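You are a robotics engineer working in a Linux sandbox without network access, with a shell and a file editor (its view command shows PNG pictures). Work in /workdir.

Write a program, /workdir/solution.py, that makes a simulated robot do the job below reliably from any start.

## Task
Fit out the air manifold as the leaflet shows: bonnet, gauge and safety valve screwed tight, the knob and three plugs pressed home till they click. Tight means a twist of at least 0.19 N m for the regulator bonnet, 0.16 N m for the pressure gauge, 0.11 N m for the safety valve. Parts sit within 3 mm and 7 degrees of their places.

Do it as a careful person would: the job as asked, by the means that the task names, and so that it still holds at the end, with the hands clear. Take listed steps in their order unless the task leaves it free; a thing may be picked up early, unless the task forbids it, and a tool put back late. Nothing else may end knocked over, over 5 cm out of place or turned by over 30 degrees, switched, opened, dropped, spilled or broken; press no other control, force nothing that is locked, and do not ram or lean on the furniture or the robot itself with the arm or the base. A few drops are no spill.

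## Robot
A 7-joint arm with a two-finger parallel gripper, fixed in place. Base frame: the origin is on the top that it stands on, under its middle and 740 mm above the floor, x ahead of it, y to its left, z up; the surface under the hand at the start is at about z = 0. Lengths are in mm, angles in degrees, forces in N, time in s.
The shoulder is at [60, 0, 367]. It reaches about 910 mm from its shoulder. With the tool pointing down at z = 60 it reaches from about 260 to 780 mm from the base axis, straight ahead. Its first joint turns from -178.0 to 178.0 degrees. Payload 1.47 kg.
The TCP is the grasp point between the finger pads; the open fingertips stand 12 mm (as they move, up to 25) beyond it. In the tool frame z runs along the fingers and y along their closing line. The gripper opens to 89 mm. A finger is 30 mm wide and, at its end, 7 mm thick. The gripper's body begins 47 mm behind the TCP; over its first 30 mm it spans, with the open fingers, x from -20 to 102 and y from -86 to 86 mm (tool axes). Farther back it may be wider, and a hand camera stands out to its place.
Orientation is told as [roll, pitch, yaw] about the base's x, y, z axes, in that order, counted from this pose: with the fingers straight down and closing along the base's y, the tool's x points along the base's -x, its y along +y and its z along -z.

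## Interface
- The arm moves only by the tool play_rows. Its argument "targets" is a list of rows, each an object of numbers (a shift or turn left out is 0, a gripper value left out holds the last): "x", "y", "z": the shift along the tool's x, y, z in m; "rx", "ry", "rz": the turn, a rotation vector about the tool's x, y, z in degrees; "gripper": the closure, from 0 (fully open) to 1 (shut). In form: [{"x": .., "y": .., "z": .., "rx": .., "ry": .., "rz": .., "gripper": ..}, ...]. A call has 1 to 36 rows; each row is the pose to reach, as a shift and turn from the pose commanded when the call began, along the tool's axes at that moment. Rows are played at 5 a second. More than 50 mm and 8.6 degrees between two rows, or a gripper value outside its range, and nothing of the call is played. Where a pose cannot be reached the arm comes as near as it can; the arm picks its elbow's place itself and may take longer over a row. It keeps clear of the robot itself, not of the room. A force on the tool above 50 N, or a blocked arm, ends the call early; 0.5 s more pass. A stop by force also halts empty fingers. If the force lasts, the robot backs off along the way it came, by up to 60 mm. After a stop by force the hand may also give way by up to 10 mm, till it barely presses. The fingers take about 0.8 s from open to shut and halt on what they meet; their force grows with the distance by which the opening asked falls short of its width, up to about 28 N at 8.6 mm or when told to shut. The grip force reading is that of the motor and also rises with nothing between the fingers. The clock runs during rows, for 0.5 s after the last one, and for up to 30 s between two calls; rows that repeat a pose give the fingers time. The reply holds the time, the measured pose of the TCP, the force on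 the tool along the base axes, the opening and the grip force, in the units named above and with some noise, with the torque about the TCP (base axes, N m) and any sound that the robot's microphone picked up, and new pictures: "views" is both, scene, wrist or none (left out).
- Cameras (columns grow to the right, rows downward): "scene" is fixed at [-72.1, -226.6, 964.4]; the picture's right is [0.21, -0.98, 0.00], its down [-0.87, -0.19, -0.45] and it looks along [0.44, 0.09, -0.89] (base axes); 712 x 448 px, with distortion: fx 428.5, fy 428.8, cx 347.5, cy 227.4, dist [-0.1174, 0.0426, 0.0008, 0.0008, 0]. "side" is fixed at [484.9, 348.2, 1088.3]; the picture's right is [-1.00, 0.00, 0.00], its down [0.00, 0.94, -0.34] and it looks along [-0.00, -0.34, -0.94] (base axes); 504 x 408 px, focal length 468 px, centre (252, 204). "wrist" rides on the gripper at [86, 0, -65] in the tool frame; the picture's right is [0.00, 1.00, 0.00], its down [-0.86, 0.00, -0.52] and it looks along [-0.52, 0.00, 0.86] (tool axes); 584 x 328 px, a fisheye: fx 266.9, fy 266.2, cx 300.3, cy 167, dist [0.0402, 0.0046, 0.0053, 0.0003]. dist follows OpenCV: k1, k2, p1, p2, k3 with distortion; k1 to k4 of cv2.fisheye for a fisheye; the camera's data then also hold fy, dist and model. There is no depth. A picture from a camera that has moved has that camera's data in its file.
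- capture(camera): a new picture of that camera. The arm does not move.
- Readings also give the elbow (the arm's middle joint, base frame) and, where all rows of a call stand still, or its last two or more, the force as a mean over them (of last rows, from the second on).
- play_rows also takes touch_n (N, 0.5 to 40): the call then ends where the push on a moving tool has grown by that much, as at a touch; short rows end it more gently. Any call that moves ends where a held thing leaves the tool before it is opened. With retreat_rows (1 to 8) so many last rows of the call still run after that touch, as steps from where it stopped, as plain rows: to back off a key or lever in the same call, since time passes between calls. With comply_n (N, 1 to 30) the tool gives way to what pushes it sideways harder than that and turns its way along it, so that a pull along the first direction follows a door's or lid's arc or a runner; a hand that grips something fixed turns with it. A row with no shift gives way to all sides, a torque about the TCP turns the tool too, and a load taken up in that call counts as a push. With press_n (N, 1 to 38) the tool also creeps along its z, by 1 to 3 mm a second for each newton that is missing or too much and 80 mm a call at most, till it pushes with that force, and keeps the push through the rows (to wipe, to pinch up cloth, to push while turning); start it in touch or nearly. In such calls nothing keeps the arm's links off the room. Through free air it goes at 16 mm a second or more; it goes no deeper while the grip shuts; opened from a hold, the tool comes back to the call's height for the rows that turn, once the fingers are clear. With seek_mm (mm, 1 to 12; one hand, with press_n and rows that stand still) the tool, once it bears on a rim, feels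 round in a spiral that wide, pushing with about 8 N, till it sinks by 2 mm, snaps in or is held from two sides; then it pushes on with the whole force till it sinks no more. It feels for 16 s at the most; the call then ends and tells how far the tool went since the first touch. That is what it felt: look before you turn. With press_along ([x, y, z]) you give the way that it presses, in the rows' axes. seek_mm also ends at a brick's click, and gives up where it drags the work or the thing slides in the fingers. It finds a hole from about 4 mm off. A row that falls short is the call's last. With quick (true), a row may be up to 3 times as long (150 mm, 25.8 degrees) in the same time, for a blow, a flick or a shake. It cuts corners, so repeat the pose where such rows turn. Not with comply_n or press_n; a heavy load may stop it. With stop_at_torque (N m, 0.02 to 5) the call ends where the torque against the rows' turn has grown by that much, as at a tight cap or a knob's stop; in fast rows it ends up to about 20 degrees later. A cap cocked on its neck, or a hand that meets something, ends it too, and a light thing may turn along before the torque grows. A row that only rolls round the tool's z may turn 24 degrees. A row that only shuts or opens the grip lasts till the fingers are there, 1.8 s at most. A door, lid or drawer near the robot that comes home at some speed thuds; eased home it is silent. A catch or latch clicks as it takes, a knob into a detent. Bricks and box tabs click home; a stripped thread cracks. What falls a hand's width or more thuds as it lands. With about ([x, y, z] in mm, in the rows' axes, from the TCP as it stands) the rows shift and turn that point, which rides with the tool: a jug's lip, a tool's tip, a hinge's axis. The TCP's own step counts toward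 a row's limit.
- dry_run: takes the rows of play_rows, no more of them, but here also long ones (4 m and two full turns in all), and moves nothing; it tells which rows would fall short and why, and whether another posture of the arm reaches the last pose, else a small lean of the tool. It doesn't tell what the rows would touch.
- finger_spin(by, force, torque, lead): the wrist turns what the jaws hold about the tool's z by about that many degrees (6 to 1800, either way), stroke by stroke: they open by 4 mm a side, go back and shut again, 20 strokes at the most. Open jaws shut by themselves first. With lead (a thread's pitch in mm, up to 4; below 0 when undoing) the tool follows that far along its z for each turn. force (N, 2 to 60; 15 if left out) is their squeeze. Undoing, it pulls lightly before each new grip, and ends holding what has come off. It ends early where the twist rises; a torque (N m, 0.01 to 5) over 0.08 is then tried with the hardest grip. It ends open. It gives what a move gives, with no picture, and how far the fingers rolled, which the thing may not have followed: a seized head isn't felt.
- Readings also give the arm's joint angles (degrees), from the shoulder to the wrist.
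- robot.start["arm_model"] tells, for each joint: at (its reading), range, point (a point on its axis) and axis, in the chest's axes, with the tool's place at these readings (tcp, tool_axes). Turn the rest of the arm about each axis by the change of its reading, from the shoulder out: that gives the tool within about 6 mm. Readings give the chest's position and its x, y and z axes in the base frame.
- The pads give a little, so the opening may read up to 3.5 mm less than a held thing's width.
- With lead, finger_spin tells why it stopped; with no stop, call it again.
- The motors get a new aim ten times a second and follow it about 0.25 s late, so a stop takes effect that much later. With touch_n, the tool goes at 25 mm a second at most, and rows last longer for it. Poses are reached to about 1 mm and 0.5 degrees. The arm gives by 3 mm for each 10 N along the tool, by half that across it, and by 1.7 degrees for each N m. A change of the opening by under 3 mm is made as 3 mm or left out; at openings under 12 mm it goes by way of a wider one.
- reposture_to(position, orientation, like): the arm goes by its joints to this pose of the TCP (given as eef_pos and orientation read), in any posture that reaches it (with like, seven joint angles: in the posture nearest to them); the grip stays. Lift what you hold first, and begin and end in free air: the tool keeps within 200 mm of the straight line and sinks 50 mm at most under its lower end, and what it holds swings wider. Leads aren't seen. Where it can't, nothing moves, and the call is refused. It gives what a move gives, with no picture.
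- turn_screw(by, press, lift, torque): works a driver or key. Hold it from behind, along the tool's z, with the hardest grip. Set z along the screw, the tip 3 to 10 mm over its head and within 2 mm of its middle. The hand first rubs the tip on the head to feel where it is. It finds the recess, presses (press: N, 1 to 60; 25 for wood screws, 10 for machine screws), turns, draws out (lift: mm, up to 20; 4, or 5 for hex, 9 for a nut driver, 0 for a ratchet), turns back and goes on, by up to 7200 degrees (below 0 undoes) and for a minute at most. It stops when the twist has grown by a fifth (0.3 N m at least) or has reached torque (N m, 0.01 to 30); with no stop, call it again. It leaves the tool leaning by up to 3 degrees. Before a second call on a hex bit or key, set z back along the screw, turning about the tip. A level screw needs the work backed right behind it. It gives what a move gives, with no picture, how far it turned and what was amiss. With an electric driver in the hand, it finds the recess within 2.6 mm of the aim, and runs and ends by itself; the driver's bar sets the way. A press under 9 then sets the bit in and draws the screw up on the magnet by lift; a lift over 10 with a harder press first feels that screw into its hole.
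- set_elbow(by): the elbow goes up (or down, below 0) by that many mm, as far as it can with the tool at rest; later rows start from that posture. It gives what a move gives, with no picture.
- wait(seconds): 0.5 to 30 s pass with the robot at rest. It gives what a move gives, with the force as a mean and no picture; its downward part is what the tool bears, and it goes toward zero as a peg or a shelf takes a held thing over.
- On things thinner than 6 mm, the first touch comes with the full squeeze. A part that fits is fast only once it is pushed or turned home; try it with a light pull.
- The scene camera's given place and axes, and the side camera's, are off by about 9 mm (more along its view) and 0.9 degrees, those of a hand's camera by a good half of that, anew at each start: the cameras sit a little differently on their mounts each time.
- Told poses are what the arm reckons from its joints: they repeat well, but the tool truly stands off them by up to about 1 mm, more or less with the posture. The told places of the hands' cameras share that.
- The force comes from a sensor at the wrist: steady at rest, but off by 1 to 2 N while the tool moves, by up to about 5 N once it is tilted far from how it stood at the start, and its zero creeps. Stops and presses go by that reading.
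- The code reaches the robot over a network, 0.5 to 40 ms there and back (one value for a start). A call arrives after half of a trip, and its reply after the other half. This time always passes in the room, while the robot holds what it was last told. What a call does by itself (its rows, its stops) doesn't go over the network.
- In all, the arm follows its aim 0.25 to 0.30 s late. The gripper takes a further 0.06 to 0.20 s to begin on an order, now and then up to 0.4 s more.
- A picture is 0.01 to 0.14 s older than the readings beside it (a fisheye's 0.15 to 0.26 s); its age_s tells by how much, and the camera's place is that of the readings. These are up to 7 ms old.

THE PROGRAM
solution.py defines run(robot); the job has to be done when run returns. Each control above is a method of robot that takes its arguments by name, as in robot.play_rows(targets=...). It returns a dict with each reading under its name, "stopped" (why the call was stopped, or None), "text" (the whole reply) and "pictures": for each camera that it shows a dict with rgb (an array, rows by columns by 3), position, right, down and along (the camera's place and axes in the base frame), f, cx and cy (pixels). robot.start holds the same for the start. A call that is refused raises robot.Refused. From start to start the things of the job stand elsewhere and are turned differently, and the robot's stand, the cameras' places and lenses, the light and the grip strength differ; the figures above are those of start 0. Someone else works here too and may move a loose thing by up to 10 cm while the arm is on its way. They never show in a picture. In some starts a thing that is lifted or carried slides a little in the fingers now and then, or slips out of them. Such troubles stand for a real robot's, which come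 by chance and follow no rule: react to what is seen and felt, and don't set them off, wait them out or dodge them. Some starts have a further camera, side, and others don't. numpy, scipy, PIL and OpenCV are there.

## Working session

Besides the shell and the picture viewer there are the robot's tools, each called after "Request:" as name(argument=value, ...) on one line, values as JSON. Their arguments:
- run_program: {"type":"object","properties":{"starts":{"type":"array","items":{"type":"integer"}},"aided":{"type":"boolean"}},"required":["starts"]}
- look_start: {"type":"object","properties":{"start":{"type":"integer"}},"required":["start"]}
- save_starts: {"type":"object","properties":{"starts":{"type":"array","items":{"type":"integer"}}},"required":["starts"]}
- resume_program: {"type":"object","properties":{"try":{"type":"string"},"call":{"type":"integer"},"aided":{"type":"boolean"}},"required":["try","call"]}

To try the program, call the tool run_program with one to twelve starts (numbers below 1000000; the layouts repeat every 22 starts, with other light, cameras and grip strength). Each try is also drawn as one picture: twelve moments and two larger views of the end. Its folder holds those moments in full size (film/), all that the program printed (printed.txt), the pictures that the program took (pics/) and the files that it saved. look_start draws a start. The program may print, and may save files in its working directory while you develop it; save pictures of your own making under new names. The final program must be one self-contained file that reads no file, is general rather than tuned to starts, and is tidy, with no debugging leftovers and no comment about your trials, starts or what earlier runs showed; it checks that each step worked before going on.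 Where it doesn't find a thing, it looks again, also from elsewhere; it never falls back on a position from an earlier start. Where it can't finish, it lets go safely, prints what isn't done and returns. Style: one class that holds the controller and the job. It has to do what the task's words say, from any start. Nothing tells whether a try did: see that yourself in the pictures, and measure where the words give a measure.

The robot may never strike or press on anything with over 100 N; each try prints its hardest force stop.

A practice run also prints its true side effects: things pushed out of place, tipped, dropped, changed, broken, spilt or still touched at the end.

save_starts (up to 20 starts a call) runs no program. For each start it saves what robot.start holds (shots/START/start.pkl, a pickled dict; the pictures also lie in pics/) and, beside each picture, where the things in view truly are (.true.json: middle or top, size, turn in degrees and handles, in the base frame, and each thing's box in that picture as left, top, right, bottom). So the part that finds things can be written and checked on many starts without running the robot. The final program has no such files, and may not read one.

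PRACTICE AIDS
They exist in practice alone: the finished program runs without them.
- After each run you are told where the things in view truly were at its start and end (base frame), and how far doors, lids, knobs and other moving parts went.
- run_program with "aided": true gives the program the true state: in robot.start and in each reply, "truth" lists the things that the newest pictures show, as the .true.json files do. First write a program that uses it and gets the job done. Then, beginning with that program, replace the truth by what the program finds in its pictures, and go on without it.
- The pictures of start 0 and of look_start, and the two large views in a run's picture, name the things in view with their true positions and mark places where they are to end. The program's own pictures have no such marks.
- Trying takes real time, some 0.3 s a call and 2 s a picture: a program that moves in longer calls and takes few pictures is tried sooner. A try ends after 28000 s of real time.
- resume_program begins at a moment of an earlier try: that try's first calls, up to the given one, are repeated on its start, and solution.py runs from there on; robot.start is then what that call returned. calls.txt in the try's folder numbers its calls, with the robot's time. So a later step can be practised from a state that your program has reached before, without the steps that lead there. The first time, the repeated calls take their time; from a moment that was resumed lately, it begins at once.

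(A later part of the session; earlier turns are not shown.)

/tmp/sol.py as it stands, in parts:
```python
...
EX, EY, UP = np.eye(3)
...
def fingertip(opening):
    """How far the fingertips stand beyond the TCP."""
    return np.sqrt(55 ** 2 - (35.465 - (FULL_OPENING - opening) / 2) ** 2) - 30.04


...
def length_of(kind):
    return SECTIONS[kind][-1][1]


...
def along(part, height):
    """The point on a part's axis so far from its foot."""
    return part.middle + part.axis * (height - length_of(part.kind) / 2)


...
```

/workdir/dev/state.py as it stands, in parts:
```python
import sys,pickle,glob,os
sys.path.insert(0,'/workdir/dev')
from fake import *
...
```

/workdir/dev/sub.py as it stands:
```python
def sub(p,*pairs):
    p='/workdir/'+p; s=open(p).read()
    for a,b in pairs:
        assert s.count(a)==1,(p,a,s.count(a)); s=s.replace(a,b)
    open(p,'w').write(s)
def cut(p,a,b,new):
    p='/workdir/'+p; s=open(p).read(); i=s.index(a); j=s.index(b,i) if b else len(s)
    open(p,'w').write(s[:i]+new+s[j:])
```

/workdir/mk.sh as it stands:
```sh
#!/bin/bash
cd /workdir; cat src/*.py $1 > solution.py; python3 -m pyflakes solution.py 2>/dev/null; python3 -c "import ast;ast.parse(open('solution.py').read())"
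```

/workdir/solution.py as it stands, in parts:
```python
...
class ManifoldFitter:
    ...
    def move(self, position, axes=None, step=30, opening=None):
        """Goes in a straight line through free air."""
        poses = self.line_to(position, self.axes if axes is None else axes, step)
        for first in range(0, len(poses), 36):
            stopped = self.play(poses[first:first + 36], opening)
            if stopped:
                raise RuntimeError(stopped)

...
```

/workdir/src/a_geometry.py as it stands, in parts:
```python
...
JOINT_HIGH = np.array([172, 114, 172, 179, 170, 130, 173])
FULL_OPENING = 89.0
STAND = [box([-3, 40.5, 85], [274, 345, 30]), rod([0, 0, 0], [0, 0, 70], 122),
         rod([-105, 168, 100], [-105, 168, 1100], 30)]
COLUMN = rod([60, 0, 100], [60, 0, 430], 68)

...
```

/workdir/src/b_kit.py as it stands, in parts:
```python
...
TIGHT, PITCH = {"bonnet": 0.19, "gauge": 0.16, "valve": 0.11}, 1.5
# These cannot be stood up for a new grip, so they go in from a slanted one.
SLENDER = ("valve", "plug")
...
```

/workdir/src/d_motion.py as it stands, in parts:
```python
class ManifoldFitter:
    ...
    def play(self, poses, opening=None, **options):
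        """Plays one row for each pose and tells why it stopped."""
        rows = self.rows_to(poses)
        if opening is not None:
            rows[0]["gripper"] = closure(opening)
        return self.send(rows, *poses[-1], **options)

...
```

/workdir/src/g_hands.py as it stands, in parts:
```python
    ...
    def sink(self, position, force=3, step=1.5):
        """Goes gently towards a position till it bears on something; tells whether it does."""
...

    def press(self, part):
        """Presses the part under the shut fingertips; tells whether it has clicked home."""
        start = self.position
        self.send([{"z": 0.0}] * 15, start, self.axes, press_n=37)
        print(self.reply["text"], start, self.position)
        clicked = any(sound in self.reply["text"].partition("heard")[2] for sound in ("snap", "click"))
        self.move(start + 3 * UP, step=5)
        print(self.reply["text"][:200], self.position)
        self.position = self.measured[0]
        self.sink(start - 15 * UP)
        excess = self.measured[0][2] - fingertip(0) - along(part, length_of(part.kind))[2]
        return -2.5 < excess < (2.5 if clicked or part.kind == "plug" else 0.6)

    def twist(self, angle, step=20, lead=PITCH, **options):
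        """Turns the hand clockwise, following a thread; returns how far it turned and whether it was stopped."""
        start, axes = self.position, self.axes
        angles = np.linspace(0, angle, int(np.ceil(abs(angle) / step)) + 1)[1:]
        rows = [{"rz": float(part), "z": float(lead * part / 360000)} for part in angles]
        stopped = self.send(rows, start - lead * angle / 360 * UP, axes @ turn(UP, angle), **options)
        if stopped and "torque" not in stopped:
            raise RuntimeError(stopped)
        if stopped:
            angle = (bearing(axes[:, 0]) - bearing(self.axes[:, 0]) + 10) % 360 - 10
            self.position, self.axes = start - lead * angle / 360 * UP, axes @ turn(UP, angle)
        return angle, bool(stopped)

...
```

```bash
cd /workdir && cat > /tmp/e.py <<'E'
import sys; sys.path.insert(0,'/workdir/dev')
from sub import *
cut('src/g_hands.py','    def press','    def twist','''    def press(self, part):
        """Presses the part under the shut fingertips; tells whether it has clicked home."""
        self.play([(self.position, self.axes)] * 15, press_n=37)
        clicked = any(sound in self.reply["text"].partition("heard")[2] for sound in ("snap", "click"))
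        self.play([(self.position + height * UP, self.axes) for height in (6, 12, 18, 18, 18)])
        self.position = self.measured[0]
        self.sink(self.position - 20 * UP)
        excess = self.measured[0][2] - fingertip(0) - along(part, length_of(part.kind))[2]
        return -2.5 < excess < (2.5 if clicked or part.kind == "plug" else 0.6)

''')
E
python3 /tmp/e.py; sed -n '/def send/,/return stopped/p' src/d_motion.py | grep -n "> 15"
```

```text
12:        elif np.linalg.norm(self.measured[0] - position) > 15 or "out of reach" in self.reply["text"] \
```

```bash
cd /workdir && cat > /tmp/e.py <<'E'
import sys; sys.path.insert(0,'/workdir/dev')
from sub import *
cut('src/g_hands.py','    def press','    def twist','''    def press(self, part):
        """Presses the part under the shut fingertips; tells whether it has clicked home."""
        start = self.position
        self.play([(start, self.axes)] * 15, press_n=PUSH)
        clicked = any(sound in self.reply["text"].partition("heard")[2] for sound in ("snap", "click"))
        self.position = self.measured[0] - ARM_GIVE * PUSH * UP
        self.move(start + 4 * UP, step=5)
        self.position = self.measured[0]
        self.sink(start - 15 * UP)
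        excess = self.measured[0][2] - fingertip(0) - along(part, length_of(part.kind))[2]
        return -2.5 < excess < (2.5 if clicked or part.kind == "plug" else 0.6)

''')
sub('src/a_geometry.py',("FULL_OPENING = 89.0\n","FULL_OPENING = 89.0\n# The arm gives by so many mm for each N along the tool.\nARM_GIVE = 0.3\n"))
sub('src/b_kit.py',("# These cannot be stood up","# The force in N that clicks a pressed part home.\nPUSH = 37\n# These cannot be stood up"))
E
python3 /tmp/e.py; ./mk.sh dev/trace.py; echo "LIMIT=2000" >> solution.py
```

```text
(no output)
```

Request:
run_program(starts=[56,57,58,59,60,61,62,63,64,65,46,50], aided=true)

```text
start 56: the program ran to its end; ended at 1275 s after 911 calls; force stops 2, the hardest at 50 N; side effects: none; picture: runs/028_start56/film.png
truly, at the start (base frame, mm): valve poppet middle [446.0, 413.0, 18.0], turned 71.0 degrees; nylon piston middle [687.0, 488.0, 13.0], turned -41.0 degrees; coil spring middle [788.0, 342.0, 14.0], turned 136.0 degrees; spring seat middle [362.0, 421.0, 9.0], turned 64.0 degrees; regulator bonnet middle [402.0, 500.0, 21.0], turned -85.0 degrees; regulator knob middle [175.0, 32.0, 10.0], turned -57.0 degrees; pressure gauge middle [608.0, 219.0, 21.0], turned -154.0 degrees; safety valve middle [441.0, 49.0, 11.0], turned -151.0 degrees; blanking plug middle [400.0, 383.0, 9.0], turned 136.0 degrees; blanking plug middle [276.0, 91.0, 9.0], turned 171.0 degrees; blanking plug middle [550.0, 308.0, 9.0], turned -21.0 degrees; plug block middle [444.0, 109.0, 12.0], turned -140.0 degrees; leaflet middle [701.0, 59.0, 133.0], turned -138.0 degrees; drilled block middle [617.0, 279.0, 9.0], turned -136.0 degrees
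truly, at the end (base frame, mm): valve poppet middle [520.0, 364.0, 40.0], turned -34.0 degrees; nylon piston middle [521.0, 364.0, 59.0], turned 64.0 degrees; coil spring middle [521.0, 364.0, 76.0], turned 16.0 degrees; spring seat middle [521.0, 364.0, 90.0], turned -26.0 degrees; regulator bonnet middle [520.0, 364.0, 76.0], turned -8.0 degrees; regulator knob middle [520.0, 364.0, 115.0], turned -57.0 degrees; pressure gauge middle [470.0, 315.0, 45.0], turned -130.0 degrees; safety valve middle [428.0, 272.0, 50.0], turned 97.0 degrees; blanking plug middle [340.0, 184.0, 65.0], turned 115.0 degrees; blanking plug middle [368.0, 212.0, 65.0], turned 120.0 degrees; blanking plug middle [396.0, 240.0, 65.0], turned 86.0 degrees; plug block middle [444.0, 109.0, 12.0], turned -140.0 degrees; drilled block middle [617.0, 279.0, 9.0], turned -136.0 degrees; leaflet middle [701.0, 59.0, 133.0], turned -138.0 degrees
Done: the manifold is fitted out.
 calls 911 t 1275.4 cpu 70 MB 331

start 57: the program ran to its end; ended at 4 s after 2 calls; force stops 0; side effects: none; picture: runs/028_start57/film.png
truly, at the start (base frame, mm): valve poppet middle [706.0, -275.0, 18.0], turned -26.0 degrees; nylon piston middle [587.0, -149.0, 13.0], turned -2.0 degrees; coil spring middle [661.0, -214.0, 14.0], turned 92.0 degrees; spring seat middle [419.0, -120.0, 9.0], turned 0.0 degrees; regulator bonnet middle [811.0, -332.0, 21.0], turned -111.0 degrees; regulator knob middle [13.0, -208.0, 10.0], turned -146.0 degrees; pressure gauge middle [323.0, -111.0, 21.0], turned 32.0 degrees; safety valve middle [368.0, -288.0, 11.0], turned 103.0 degrees; blanking plug middle [164.0, -220.0, 9.0], turned -147.0 degrees; blanking plug middle [422.0, -388.0, 9.0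], turned -131.0 degrees; blanking plug middle [214.0, -104.0, 9.0], turned -170.0 degrees; drilled block middle [550.0, -330.0, 9.0], turned 180.0 degrees
truly, at the end (base frame, mm): valve poppet middle [706.0, -275.0, 18.0], turned -26.0 degrees; nylon piston middle [587.0, -149.0, 13.0], turned -2.0 degrees; coil spring middle [661.0, -214.0, 14.0], turned 92.0 degrees; spring seat middle [419.0, -120.0, 9.0], turned 0.0 degrees; regulator bonnet middle [811.0, -332.0, 21.0], turned -111.0 degrees; regulator knob middle [13.0, -208.0, 10.0], turned -146.0 degrees; pressure gauge middle [323.0, -111.0, 21.0], turned 32.0 degrees; safety valve middle [368.0, -288.0, 11.0], turned 103.0 degrees; blanking plug middle [164.0, -220.0, 9.0], turned -147.0 degrees; blanking plug middle [422.0, -388.0, 9.0], turned -131.0 degrees; blanking plug middle [214.0, -104.0, 9.0], turned -170.0 degrees
Not done: poppet, piston, spring, seat, bonnet, knob, gauge, valve, plug, plug, plug (the manifold was not found).
 calls 2 t 3.6 cpu 2 MB 145

start 58: the program ran to its end; ended at 1279 s after 891 calls; force stops 0; side effects: none; picture: runs/028_start58/film.png
truly, at the start (base frame, mm): valve poppet middle [620.0, 380.0, 18.0], turned -103.0 degrees; nylon piston middle [677.0, 340.0, 13.0], turned -115.0 degrees; coil spring middle [680.0, 421.0, 14.0], turned 143.0 degrees; spring seat middle [592.0, 32.0, 9.0], turned 157.0 degrees; regulator bonnet middle [587.0, 453.0, 21.0], turned 85.0 degrees; regulator knob middle [350.0, 243.0, 10.0], turned -135.0 degrees; pressure gauge middle [553.0, 335.0, 21.0], turned 178.0 degrees; safety valve middle [561.0, -1.0, 11.0], turned -142.0 degrees; blanking plug middle [328.0, 47.0, 9.0], turned 56.0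 degrees; blanking plug middle [499.0, -172.0, 9.0], turned -157.0 degrees; blanking plug middle [410.0, 32.0, 9.0], turned -25.0 degrees
truly, at the end (base frame, mm): valve poppet middle [591.0, 293.0, 40.0], turned 137.0 degrees; nylon piston middle [591.0, 294.0, 59.0], turned -175.0 degrees; coil spring middle [591.0, 294.0, 76.0], turned -172.0 degrees; spring seat middle [591.0, 294.0, 90.0], turned -142.0 degrees; regulator bonnet middle [590.0, 293.0, 76.0], turned -3.0 degrees; regulator knob middle [590.0, 293.0, 115.0], turned -165.0 degrees; pressure gauge middle [541.0, 244.0, 45.0], turned 92.0 degrees; safety valve middle [499.0, 201.0, 50.0], turned -40.0 degrees; blanking plug middle [467.0, 170.0, 65.0], turned 105.0 degrees; blanking plug middle [410.0, 113.0, 65.0], turned -82.0 degrees; blanking plug middle [439.0, 141.0, 65.0], turned 111.0 degrees; plug block middle [495.0, 28.0, 12.0], turned -135.0 degrees; drilled block middle [693.0, 226.0, 9.0], turned -135.0 degrees; leaflet middle [767.0, -6.0, 133.0], turned -139.0 degrees
Done: the manifold is fitted out.
 calls 891 t 1279.4 cpu 66 MB 338

start 59: the program ran to its end; ended at 1269 s after 903 calls; force stops 2, the hardest at 50 N; side effects: none; picture: runs/028_start59/film.png
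truly, at the start (base frame, mm): valve poppet middle [495.0, 229.0, 18.0], turned -77.0 degrees; nylon piston middle [518.0, 270.0, 13.0], turned 120.0 degrees; coil spring middle [561.0, 352.0, 14.0], turned 126.0 degrees; spring seat middle [473.0, 335.0, 9.0], turned -8.0 degrees; regulator bonnet middle [728.0, 345.0, 21.0], turned -106.0 degrees; regulator knob middle [189.0, 32.0, 10.0], turned 14.0 degrees; pressure gauge middle [382.0, 14.0, 21.0], turned 137.0 degrees; safety valve middle [487.0, 125.0, 11.0], turned 29.0 degrees; blanking plug middle [547.0, 3.0, 9.0], turned -29.0 degrees; blanking plug middle [296.0, -85.0, 9.0], turned 54.0 degrees; blanking plug middle [372.0, -174.0, 9.0], turned 99.0 degrees; leaflet middle [583.0, -166.0, 133.0], turned -134.0 degrees; plug block middle [354.0, -113.0, 12.0], turned -135.0 degrees; drilled block middle [552.0, 85.0, 9.0], turned -135.0 degrees
truly, at the end (base frame, mm): valve poppet middle [449.0, 152.0, 40.0], turned 58.0 degrees; nylon piston middle [449.0, 152.0, 59.0], turned 105.0 degrees; coil spring middle [450.0, 152.0, 76.0], turned 51.0 degrees; spring seat middle [450.0, 152.0, 90.0], turned -53.0 degrees; regulator bonnet middle [449.0, 152.0, 76.0], turned 48.0 degrees; regulator knob middle [449.0, 152.0, 115.0], turned 162.0 degrees; pressure gauge middle [400.0, 102.0, 45.0], turned -160.0 degrees; safety valve middle [357.0, 60.0, 50.0], turned 90.0 degrees; blanking plug middle [269.0, -28.0, 65.0], turned -13.0 degrees; blanking plug middle [325.0, 28.0, 65.0], turned 90.0 degrees; blanking plug middle [297.0, 0.0, 65.0], turned -68.0 degrees; plug block middle [354.0, -113.0, 12.0], turned -135.0 degrees; leaflet middle [583.0, -166.0, 133.0], turned -134.0 degrees; drilled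 block middle [552.0, 85.0, 9.0], turned -135.0 degrees
Done: the manifold is fitted out.
 calls 903 t 1269.3 cpu 72 MB 333

start 60: the program ran to its end; ended at 1475 s after 1034 calls; force stops 0; side effects: none; picture: runs/028_start60/film.png
truly, at the start (base frame, mm): valve poppet middle [724.0, 328.0, 18.0], turned 87.0 degrees; nylon piston middle [561.0, 565.0, 13.0], turned -109.0 degrees; coil spring middle [560.0, 397.0, 14.0], turned -106.0 degrees; spring seat middle [340.0, 166.0, 9.0], turned 76.0 degrees; regulator bonnet middle [280.0, 431.0, 21.0], turned 28.0 degrees; regulator knob middle [437.0, 279.0, 10.0], turned -63.0 degrees; pressure gauge middle [453.0, 540.0, 21.0], turned 132.0 degrees; safety valve middle [390.0, 365.0, 11.0], turned 38.0 degrees; blanking plug middle [361.0, 212.0, 9.0], turned 6.0 degrees; blanking plug middle [229.0, 99.0, 9.0], turned -120.0 degrees; blanking plug middle [361.0, 9.0, 9.0], turned 122.0 degrees; plug block middle [389.0, 134.0, 12.0], turned -135.0 degrees; leaflet middle [637.0, 53.0, 133.0], turned -140.0 degrees; drilled block middle [587.0, 332.0, 9.0], turned -135.0 degrees
truly, at the end (base frame, mm): valve poppet middle [485.0, 399.0, 40.0], turned -78.0 degrees; nylon piston middle [484.0, 399.0, 59.0], turned 105.0 degrees; coil spring middle [484.0, 400.0, 76.0], turned -150.0 degrees; spring seat middle [484.0, 400.0, 90.0], turned 33.0 degrees; regulator bonnet middle [484.0, 399.0, 76.0], turned 79.0 degrees; regulator knob middle [484.0, 399.0, 115.0], turned -2.0 degrees; pressure gauge middle [435.0, 350.0, 45.0], turned 153.0 degrees; safety valve middle [393.0, 308.0, 50.0], turned -9.0 degrees; blanking plug middle [361.0, 276.0, 65.0], turned -83.0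 degrees; blanking plug middle [332.0, 247.0, 65.0], turned -57.0 degrees; blanking plug middle [304.0, 219.0, 65.0], turned 165.0 degrees; plug block middle [389.0, 134.0, 12.0], turned -135.0 degrees; drilled block middle [587.0, 332.0, 9.0], turned -135.0 degrees; leaflet middle [637.0, 53.0, 133.0], turned -140.0 degrees
Done: the manifold is fitted out.
 calls 1030 t 1474.6 cpu 104 MB 334

start 61: the program ran to its end; ended at 1274 s after 901 calls; force stops 1, the hardest at 50 N; side effects: none; picture: runs/028_start61/film.png
truly, at the start (base frame, mm): valve poppet middle [264.0, 235.0, 18.0], turned 98.0 degrees; nylon piston middle [345.0, 603.0, 13.0], turned -32.0 degrees; coil spring middle [126.0, 413.0, 14.0], turned 91.0 degrees; spring seat middle [237.0, 567.0, 9.0], turned -52.0 degrees; regulator bonnet middle [225.0, 761.0, 21.0], turned 135.0 degrees; regulator knob middle [154.0, -73.0, 10.0], turned -132.0 degrees; pressure gauge middle [265.0, 396.0, 21.0], turned -166.0 degrees; safety valve middle [268.0, 52.0, 11.0], turned -96.0 degrees; blanking plug middle [322.0, -44.0, 9.0], turned -121.0 degrees; blanking plug middle [137.0, 232.0, 9.0], turned -129.0 degrees; blanking plug middle [391.0, 161.0, 9.0], turned -18.0 degrees; drilled block middle [330.0, 450.0, 9.0], turned -90.0 degrees
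truly, at the end (base frame, mm): valve poppet middle [210.0, 425.0, 40.0], turned 53.0 degrees; nylon piston middle [210.0, 425.0, 59.0], turned -121.0 degrees; coil spring middle [210.0, 425.0, 76.0], turned 152.0 degrees; spring seat middle [210.0, 426.0, 90.0], turned -51.0 degrees; regulator bonnet middle [210.0, 425.0, 76.0], turned 96.0 degrees; regulator knob middle [210.0, 425.0, 115.0], turned 63.0 degrees; pressure gauge middle [210.0, 355.0, 45.0], turned -102.0 degrees; safety valve middle [210.0, 295.0, 50.0], turned 165.0 degrees; blanking plug middle [210.0, 250.0, 65.0], turned -29.0 degrees; blanking plug middle [210.0, 210.0, 65.0], turned -3.0 degrees; blanking plug middle [210.0, 170.0, 65.0], turned 5.0 degrees; plug block middle [330.0, 170.0, 12.0], turned -90.0 degrees; drilled block middle [330.0, 450.0, 9.0], turned -90.0 degrees; leaflet middle [545.0, 348.0, 133.0], turned -86.0 degrees
Done: the manifold is fitted out.
 calls 898 t 1273.8 cpu 62 MB 334

start 62: the program ran to its end; ended at 1277 s after 879 calls; force stops 1, the hardest at 50 N; side effects: none; picture: runs/028_start62/film.png
truly, at the start (base frame, mm): valve poppet middle [523.0, 175.0, 18.0], turned -105.0 degrees; nylon piston middle [524.0, 537.0, 13.0], turned 32.0 degrees; coil spring middle [683.0, 342.0, 14.0], turned 12.0 degrees; spring seat middle [722.0, 474.0, 9.0], turned 8.0 degrees; regulator bonnet middle [385.0, 511.0, 21.0], turned 119.0 degrees; regulator knob middle [204.0, 229.0, 10.0], turned 11.0 degrees; pressure gauge middle [572.0, 385.0, 21.0], turned -119.0 degrees; safety valve middle [297.0, 10.0, 11.0], turned -117.0 degrees; blanking plug middle [277.0, 122.0, 9.0], turned -133.0 degrees; blanking plug middle [310.0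, 286.0, 9.0], turned -115.0 degrees; blanking plug middle [321.0, 399.0, 9.0], turned -173.0 degrees; leaflet middle [648.0, 89.0, 133.0], turned -138.0 degrees; plug block middle [389.0, 134.0, 12.0], turned -135.0 degrees
truly, at the end (base frame, mm): valve poppet middle [484.0, 400.0, 40.0], turned -165.0 degrees; nylon piston middle [485.0, 400.0, 59.0], turned -72.0 degrees; coil spring middle [484.0, 399.0, 76.0], turned -62.0 degrees; spring seat middle [484.0, 400.0, 90.0], turned -142.0 degrees; regulator bonnet middle [484.0, 399.0, 76.0], turned 166.0 degrees; regulator knob middle [484.0, 399.0, 115.0], turned 87.0 degrees; pressure gauge middle [435.0, 350.0, 45.0], turned -53.0 degrees; safety valve middle [393.0, 308.0, 50.0], turned 120.0 degrees; blanking plug middle [332.0, 248.0, 65.0], turned -31.0 degrees; blanking plug middle [304.0, 219.0, 65.0], turned -30.0 degrees; blanking plug middle [361.0, 276.0, 65.0], turned -73.0 degrees; plug block middle [389.0, 134.0, 12.0], turned -135.0 degrees; drilled block middle [587.0, 332.0, 9.0], turned -135.0 degrees; leaflet middle [648.0, 89.0, 133.0], turned -138.0 degrees
Done: the manifold is fitted out.
 calls 873 t 1277.3 cpu 63 MB 335

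start 63: the program ran to its end; ended at 1504 s after 1077 calls; force stops 1, the hardest at 50 N; side effects: none; picture: runs/028_start63/film.png
truly, at the start (base frame, mm): valve poppet middle [513.0, 479.0, 18.0], turned 176.0 degrees; nylon piston middle [540.0, 558.0, 13.0], turned 111.0 degrees; coil spring middle [736.0, 369.0, 14.0], turned -164.0 degrees; spring seat middle [753.0, 422.0, 9.0], turned 29.0 degrees; regulator bonnet middle [396.0, 495.0, 21.0], turned 153.0 degrees; regulator knob middle [335.0, 387.0, 10.0], turned -95.0 degrees; pressure gauge middle [457.0, 380.0, 21.0], turned -98.0 degrees; safety valve middle [479.0, 147.0, 11.0], turned -151.0 degrees; blanking plug middle [308.0, -30.0, 9.0], turned -96.0 degrees; blanking plug middle [492.0, 222.0, 9.0], turned -53.0 degrees; blanking plug middle [344.0, 312.0, 9.0], turned 153.0 degrees; plug block middle [384.0, 112.0, 12.0], turned -133.0 degrees
truly, at the end (base frame, mm): valve poppet middle [520.0, 364.0, 40.0], turned 123.0 degrees; nylon piston middle [520.0, 363.0, 59.0], turned -8.0 degrees; coil spring middle [520.0, 364.0, 76.0], turned -103.0 degrees; spring seat middle [520.0, 364.0, 90.0], turned -92.0 degrees; regulator bonnet middle [520.0, 364.0, 76.0], turned 158.0 degrees; regulator knob middle [520.0, 364.0, 115.0], turned 101.0 degrees; pressure gauge middle [470.0, 315.0, 45.0], turned 149.0 degrees; safety valve middle [428.0, 272.0, 50.0], turned -10.0 degrees; blanking plug middle [339.0, 184.0, 65.0], turned -45.0 degrees; blanking plug middle [368.0, 212.0, 65.0], turned 130.0 degrees; blanking plug middle [396.0, 241.0, 65.0], turned 87.0 degrees; plug block middle [384.0, 112.0, 12.0], turned -133.0 degrees; drilled block middle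 [622.0, 297.0, 9.0], turned -135.0 degrees; leaflet middle [710.0, 98.0, 133.0], turned -133.0 degrees
Done: the manifold is fitted out.
 calls 1077 t 1504.0 cpu 83 MB 338

start 64: the program ran to its end; ended at 1278 s after 929 calls; force stops 1, the hardest at 50 N; side effects: none; picture: runs/028_start64/film.png
truly, at the start (base frame, mm): valve poppet middle [619.0, 381.0, 18.0], turned 7.0 degrees; nylon piston middle [484.0, 387.0, 13.0], turned -117.0 degrees; coil spring middle [706.0, 329.0, 14.0], turned -172.0 degrees; spring seat middle [617.0, 278.0, 9.0], turned 123.0 degrees; regulator bonnet middle [370.0, 481.0, 21.0], turned 144.0 degrees; regulator knob middle [221.0, 245.0, 10.0], turned 68.0 degrees; pressure gauge middle [265.0, 454.0, 21.0], turned 51.0 degrees; safety valve middle [215.0, 60.0, 11.0], turned 123.0 degrees; blanking plug middle [399.0, 184.0, 9.0], turned -38.0 degrees; blanking plug middle [402.0, 79.0, 9.0], turned -8.0 degrees; blanking plug middle [85.0, 282.0, 9.0], turned 104.0 degrees; drilled block middle [516.0, 262.0, 9.0], turned -135.0 degrees; leaflet middle [608.0, 76.0, 133.0], turned -138.0 degrees; plug block middle [309.0, 28.0, 12.0], turned -129.0 degrees
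truly, at the end (base frame, mm): valve poppet middle [414.0, 328.0, 40.0], turned -98.0 degrees; nylon piston middle [414.0, 329.0, 59.0], turned 138.0 degrees; coil spring middle [414.0, 329.0, 76.0], turned 9.0 degrees; spring seat middle [414.0, 329.0, 90.0], turned 63.0 degrees; regulator bonnet middle [414.0, 329.0, 76.0], turned 61.0 degrees; regulator knob middle [414.0, 329.0, 115.0], turned 23.0 degrees; pressure gauge middle [364.0, 279.0, 45.0], turned -50.0 degrees; safety valve middle [322.0, 237.0, 50.0], turned 120.0 degrees; blanking plug middle [290.0, 205.0, 65.0], turned -36.0 degrees; blanking plug middle [262.0, 177.0, 65.0], turned 109.0 degrees; blanking plug middle [233.0, 148.0, 65.0], turned 139.0 degrees; plug block middle [309.0, 28.0, 12.0], turned -129.0 degrees; drilled block middle [516.0, 262.0, 9.0], turned -135.0 degrees; leaflet middle [608.0, 76.0, 133.0], turned -138.0 degrees
Done: the manifold is fitted out.
 calls 926 t 1277.6 cpu 70 MB 337

start 65: the program ran to its end; ended at 4 s after 2 calls; force stops 0; side effects: none; picture: runs/028_start65/film.png
truly, at the start (base frame, mm): valve poppet middle [268.0, 255.0, 18.0], turned 56.0 degrees; nylon piston middle [749.0, 343.0, 13.0], turned -155.0 degrees; coil spring middle [591.0, 344.0, 14.0], turned -172.0 degrees; spring seat middle [522.0, 296.0, 9.0], turned -122.0 degrees; regulator bonnet middle [217.0, 287.0, 21.0], turned -147.0 degrees; regulator knob middle [250.0, 197.0, 10.0], turned 12.0 degrees; pressure gauge middle [369.0, 361.0, 21.0], turned 176.0 degrees; safety valve middle [618.0, 246.0, 11.0], turned 102.0 degrees; blanking plug middle [439.0, 192.0, 9.0], turned -172.0 degrees; blanking plug middle [303.0, 84.0, 9.0], turned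 -160.0 degrees; blanking plug middle [405.0, 33.0, 27.0], turned 122.0 degrees; leaflet middle [594.0, -44.0, 133.0], turned -142.0 degrees; plug block middle [341.0, -27.0, 12.0], turned -138.0 degrees; drilled block middle [516.0, 191.0, 9.0], turned -135.0 degrees
truly, at the end (base frame, mm): valve poppet middle [268.0, 255.0, 18.0], turned 56.0 degrees; nylon piston middle [749.0, 343.0, 13.0], turned -155.0 degrees; coil spring middle [591.0, 344.0, 14.0], turned -172.0 degrees; spring seat middle [522.0, 296.0, 9.0], turned -122.0 degrees; regulator bonnet middle [217.0, 287.0, 21.0], turned -147.0 degrees; regulator knob middle [250.0, 197.0, 10.0], turned 12.0 degrees; pressure gauge middle [369.0, 361.0, 21.0], turned 176.0 degrees; safety valve middle [618.0, 246.0, 11.0], turned 102.0 degrees; blanking plug middle [439.0, 192.0, 9.0], turned -172.0 degrees; blanking plug middle [303.0, 84.0, 9.0], turned -160.0 degrees; blanking plug middle [405.0, 33.0, 27.0], turned 122.0 degrees; leaflet middle [594.0, -44.0, 133.0], turned -142.0 degrees; plug block middle [341.0, -27.0, 12.0], turned -138.0 degrees; drilled block middle [516.0, 191.0, 9.0], turned -135.0 degrees
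Not done: poppet, piston, spring, seat, bonnet, knob, gauge, valve, plug, plug, plug (the manifold was not found).
 calls 2 t 3.8 cpu 2 MB 145

start 46: the program ran to its end; ended at 1334 s after 921 calls; force stops 2, the hardest at 50 N; side effects: none; picture: runs/028_start46/film.png
truly, at the start (base frame, mm): valve poppet middle [702.0, -82.0, 18.0], turned 150.0 degrees; nylon piston middle [643.0, 84.0, 13.0], turned -104.0 degrees; coil spring middle [624.0, 20.0, 14.0], turned 165.0 degrees; spring seat middle [688.0, -311.0, 9.0], turned -32.0 degrees; regulator bonnet middle [741.0, 34.0, 21.0], turned 105.0 degrees; regulator knob middle [123.0, -330.0, 10.0], turned 48.0 degrees; pressure gauge middle [619.0, -134.0, 21.0], turned 158.0 degrees; safety valve middle [297.0, -285.0, 11.0], turned 19.0 degrees; blanking plug middle [364.0, -30.0, 9.0], turned -5.0 degrees; blanking plug middle [473.0, -166.0, 9.0], turned 134.0 degrees; blanking plug middle [198.0, -123.0, 9.0], turned 18.0 degrees; leaflet middle [416.0, -447.0, 133.0], turned 180.0 degrees; plug block middle [270.0, -230.0, 12.0], turned 180.0 degrees; drilled block middle [550.0, -230.0, 9.0], turned 180.0 degrees
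truly, at the end (base frame, mm): valve poppet middle [525.0, -110.0, 40.0], turned 12.0 degrees; nylon piston middle [525.0, -110.0, 59.0], turned 136.0 degrees; coil spring middle [525.0, -110.0, 76.0], turned 136.0 degrees; spring seat middle [525.0, -109.0, 90.0], turned 117.0 degrees; regulator bonnet middle [525.0, -110.0, 76.0], turned 21.0 degrees; regulator knob middle [525.0, -110.0, 115.0], turned 77.0 degrees; pressure gauge middle [455.0, -110.0, 45.0], turned 75.0 degrees; safety valve middle [395.0, -110.0, 50.0], turned -55.0 degrees; blanking plug middle [310.0, -110.0, 65.0], turned 95.0 degrees; blanking plug middle [270.0, -110.0, 65.0], turned 69.0 degrees; blanking plug middle [350.0, -110.0, 65.0], turned -139.0 degrees; plug block middle [270.0, -230.0, 12.0], turned 180.0 degrees; drilled block middle [550.0, -230.0, 9.0], turned 180.0 degrees; leaflet middle [416.0, -447.0, 133.0], turned 180.0 degrees
Done: the manifold is fitted out.
 calls 921 t 1334.1 cpu 73 MB 338

start 50: the program ran to its end; ended at 764 s after 569 calls; force stops 0; side effects: none; picture: runs/028_start50/film.png
truly, at the start (base frame, mm): valve poppet middle [126.0, 300.0, 18.0], turned -58.0 degrees; nylon piston middle [190.0, 674.0, 13.0], turned -144.0 degrees; coil spring middle [402.0, 503.0, 14.0], turned -2.0 degrees; spring seat middle [307.0, 395.0, 9.0], turned 11.0 degrees; regulator bonnet middle [48.0, 591.0, 21.0], turned -97.0 degrees; regulator knob middle [168.0, 112.0, 10.0], turned -42.0 degrees; pressure gauge middle [-13.0, 443.0, 21.0], turned 157.0 degrees; safety valve middle [375.0, 654.0, 11.0], turned -79.0 degrees; blanking plug middle [247.0, 173.0, 9.0], turned -122.0 degrees; blanking plug middle [169.0, 339.0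, 9.0], turned 73.0 degrees; blanking plug middle [300.0, 60.0, 9.0], turned -26.0 degrees; leaflet middle [534.0, 242.0, 133.0], turned -104.0 degrees; drilled block middle [338.0, 543.0, 9.0], turned -92.0 degrees; plug block middle [330.0, 220.0, 12.0], turned -90.0 degrees
truly, at the end (base frame, mm): valve poppet middle [210.0, 475.0, 40.0], turned -89.0 degrees; nylon piston middle [400.0, 383.0, 14.0], turned -150.0 degrees; coil spring middle [402.0, 503.0, 14.0], turned -2.0 degrees; spring seat middle [307.0, 395.0, 9.0], turned 11.0 degrees; regulator bonnet middle [48.0, 591.0, 21.0], turned -97.0 degrees; regulator knob middle [168.0, 112.0, 10.0], turned -42.0 degrees; pressure gauge middle [-13.0, 443.0, 21.0], turned 157.0 degrees; safety valve middle [375.0, 654.0, 11.0], turned -79.0 degrees; blanking plug middle [37.0, 507.0, 9.0], turned 121.0 degrees; blanking plug middle [96.0, 463.0, 9.0], turned -137.0 degrees; blanking plug middle [300.0, 60.0, 9.0], turned -26.0 degrees; leaflet middle [534.0, 242.0, 133.0], turned -104.0 degrees; plug block middle [330.0, 220.0, 12.0], turned -90.0 degrees; drilled block middle [338.0, 543.0, 9.0], turned -92.0 degrees
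Not done: poppet, piston, spring, seat, bonnet, knob, gauge, valve, plug, plug, plug (the fingers closed on 31.6 mm, which is not the piston).
 calls 569 t 764.0 cpu 67 MB 333
```

```bash
cd /workdir; wc -l src/*.py; ls runs | tail -30; cat dev/rep.sh; cat mk.sh
```

```text
  217 src/a_geometry.py
  111 src/b_kit.py
  342 src/c_vision.py
   73 src/cc_grips.py
  311 src/d_motion.py
  163 src/e_scene.py
  141 src/f_plan.py
  199 src/g_hands.py
  136 src/h_job.py
 1693 total
025_start50
025_start51
025_start52
025_start53
025_start54
025_start55
026_start44
026_start45
026_start47
026_start48
026_start49
026_start50
026_start51
026_start52
026_start53
026_start54
027_start48
027_start54
028_start46
028_start50
028_start56
028_start57
028_start58
028_start59
028_start60
028_start61
028_start62
028_start63
028_start64
028_start65
#!/bin/bash
# short report of a batch: dev/rep.sh 024
for d in $(ls -d /workdir/runs/$1_start* | sort -V); do echo "== $(basename $d) $(tail -1 $d/calls.txt)"
grep -h 'Trying\|SLID\|REFUSED\|Not done\|Traceback\|stopped in\|heard' $d/log.txt | grep -v "heard: snap\|'heard: click" | cut -c1-${2:-170} | uniq -c | head -${3:-12}; done
#!/bin/bash
cd /workdir; cat src/*.py $1 > solution.py; python3 -m pyflakes solution.py 2>/dev/null; python3 -c "import ast;ast.parse(open('solution.py').read())"
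```

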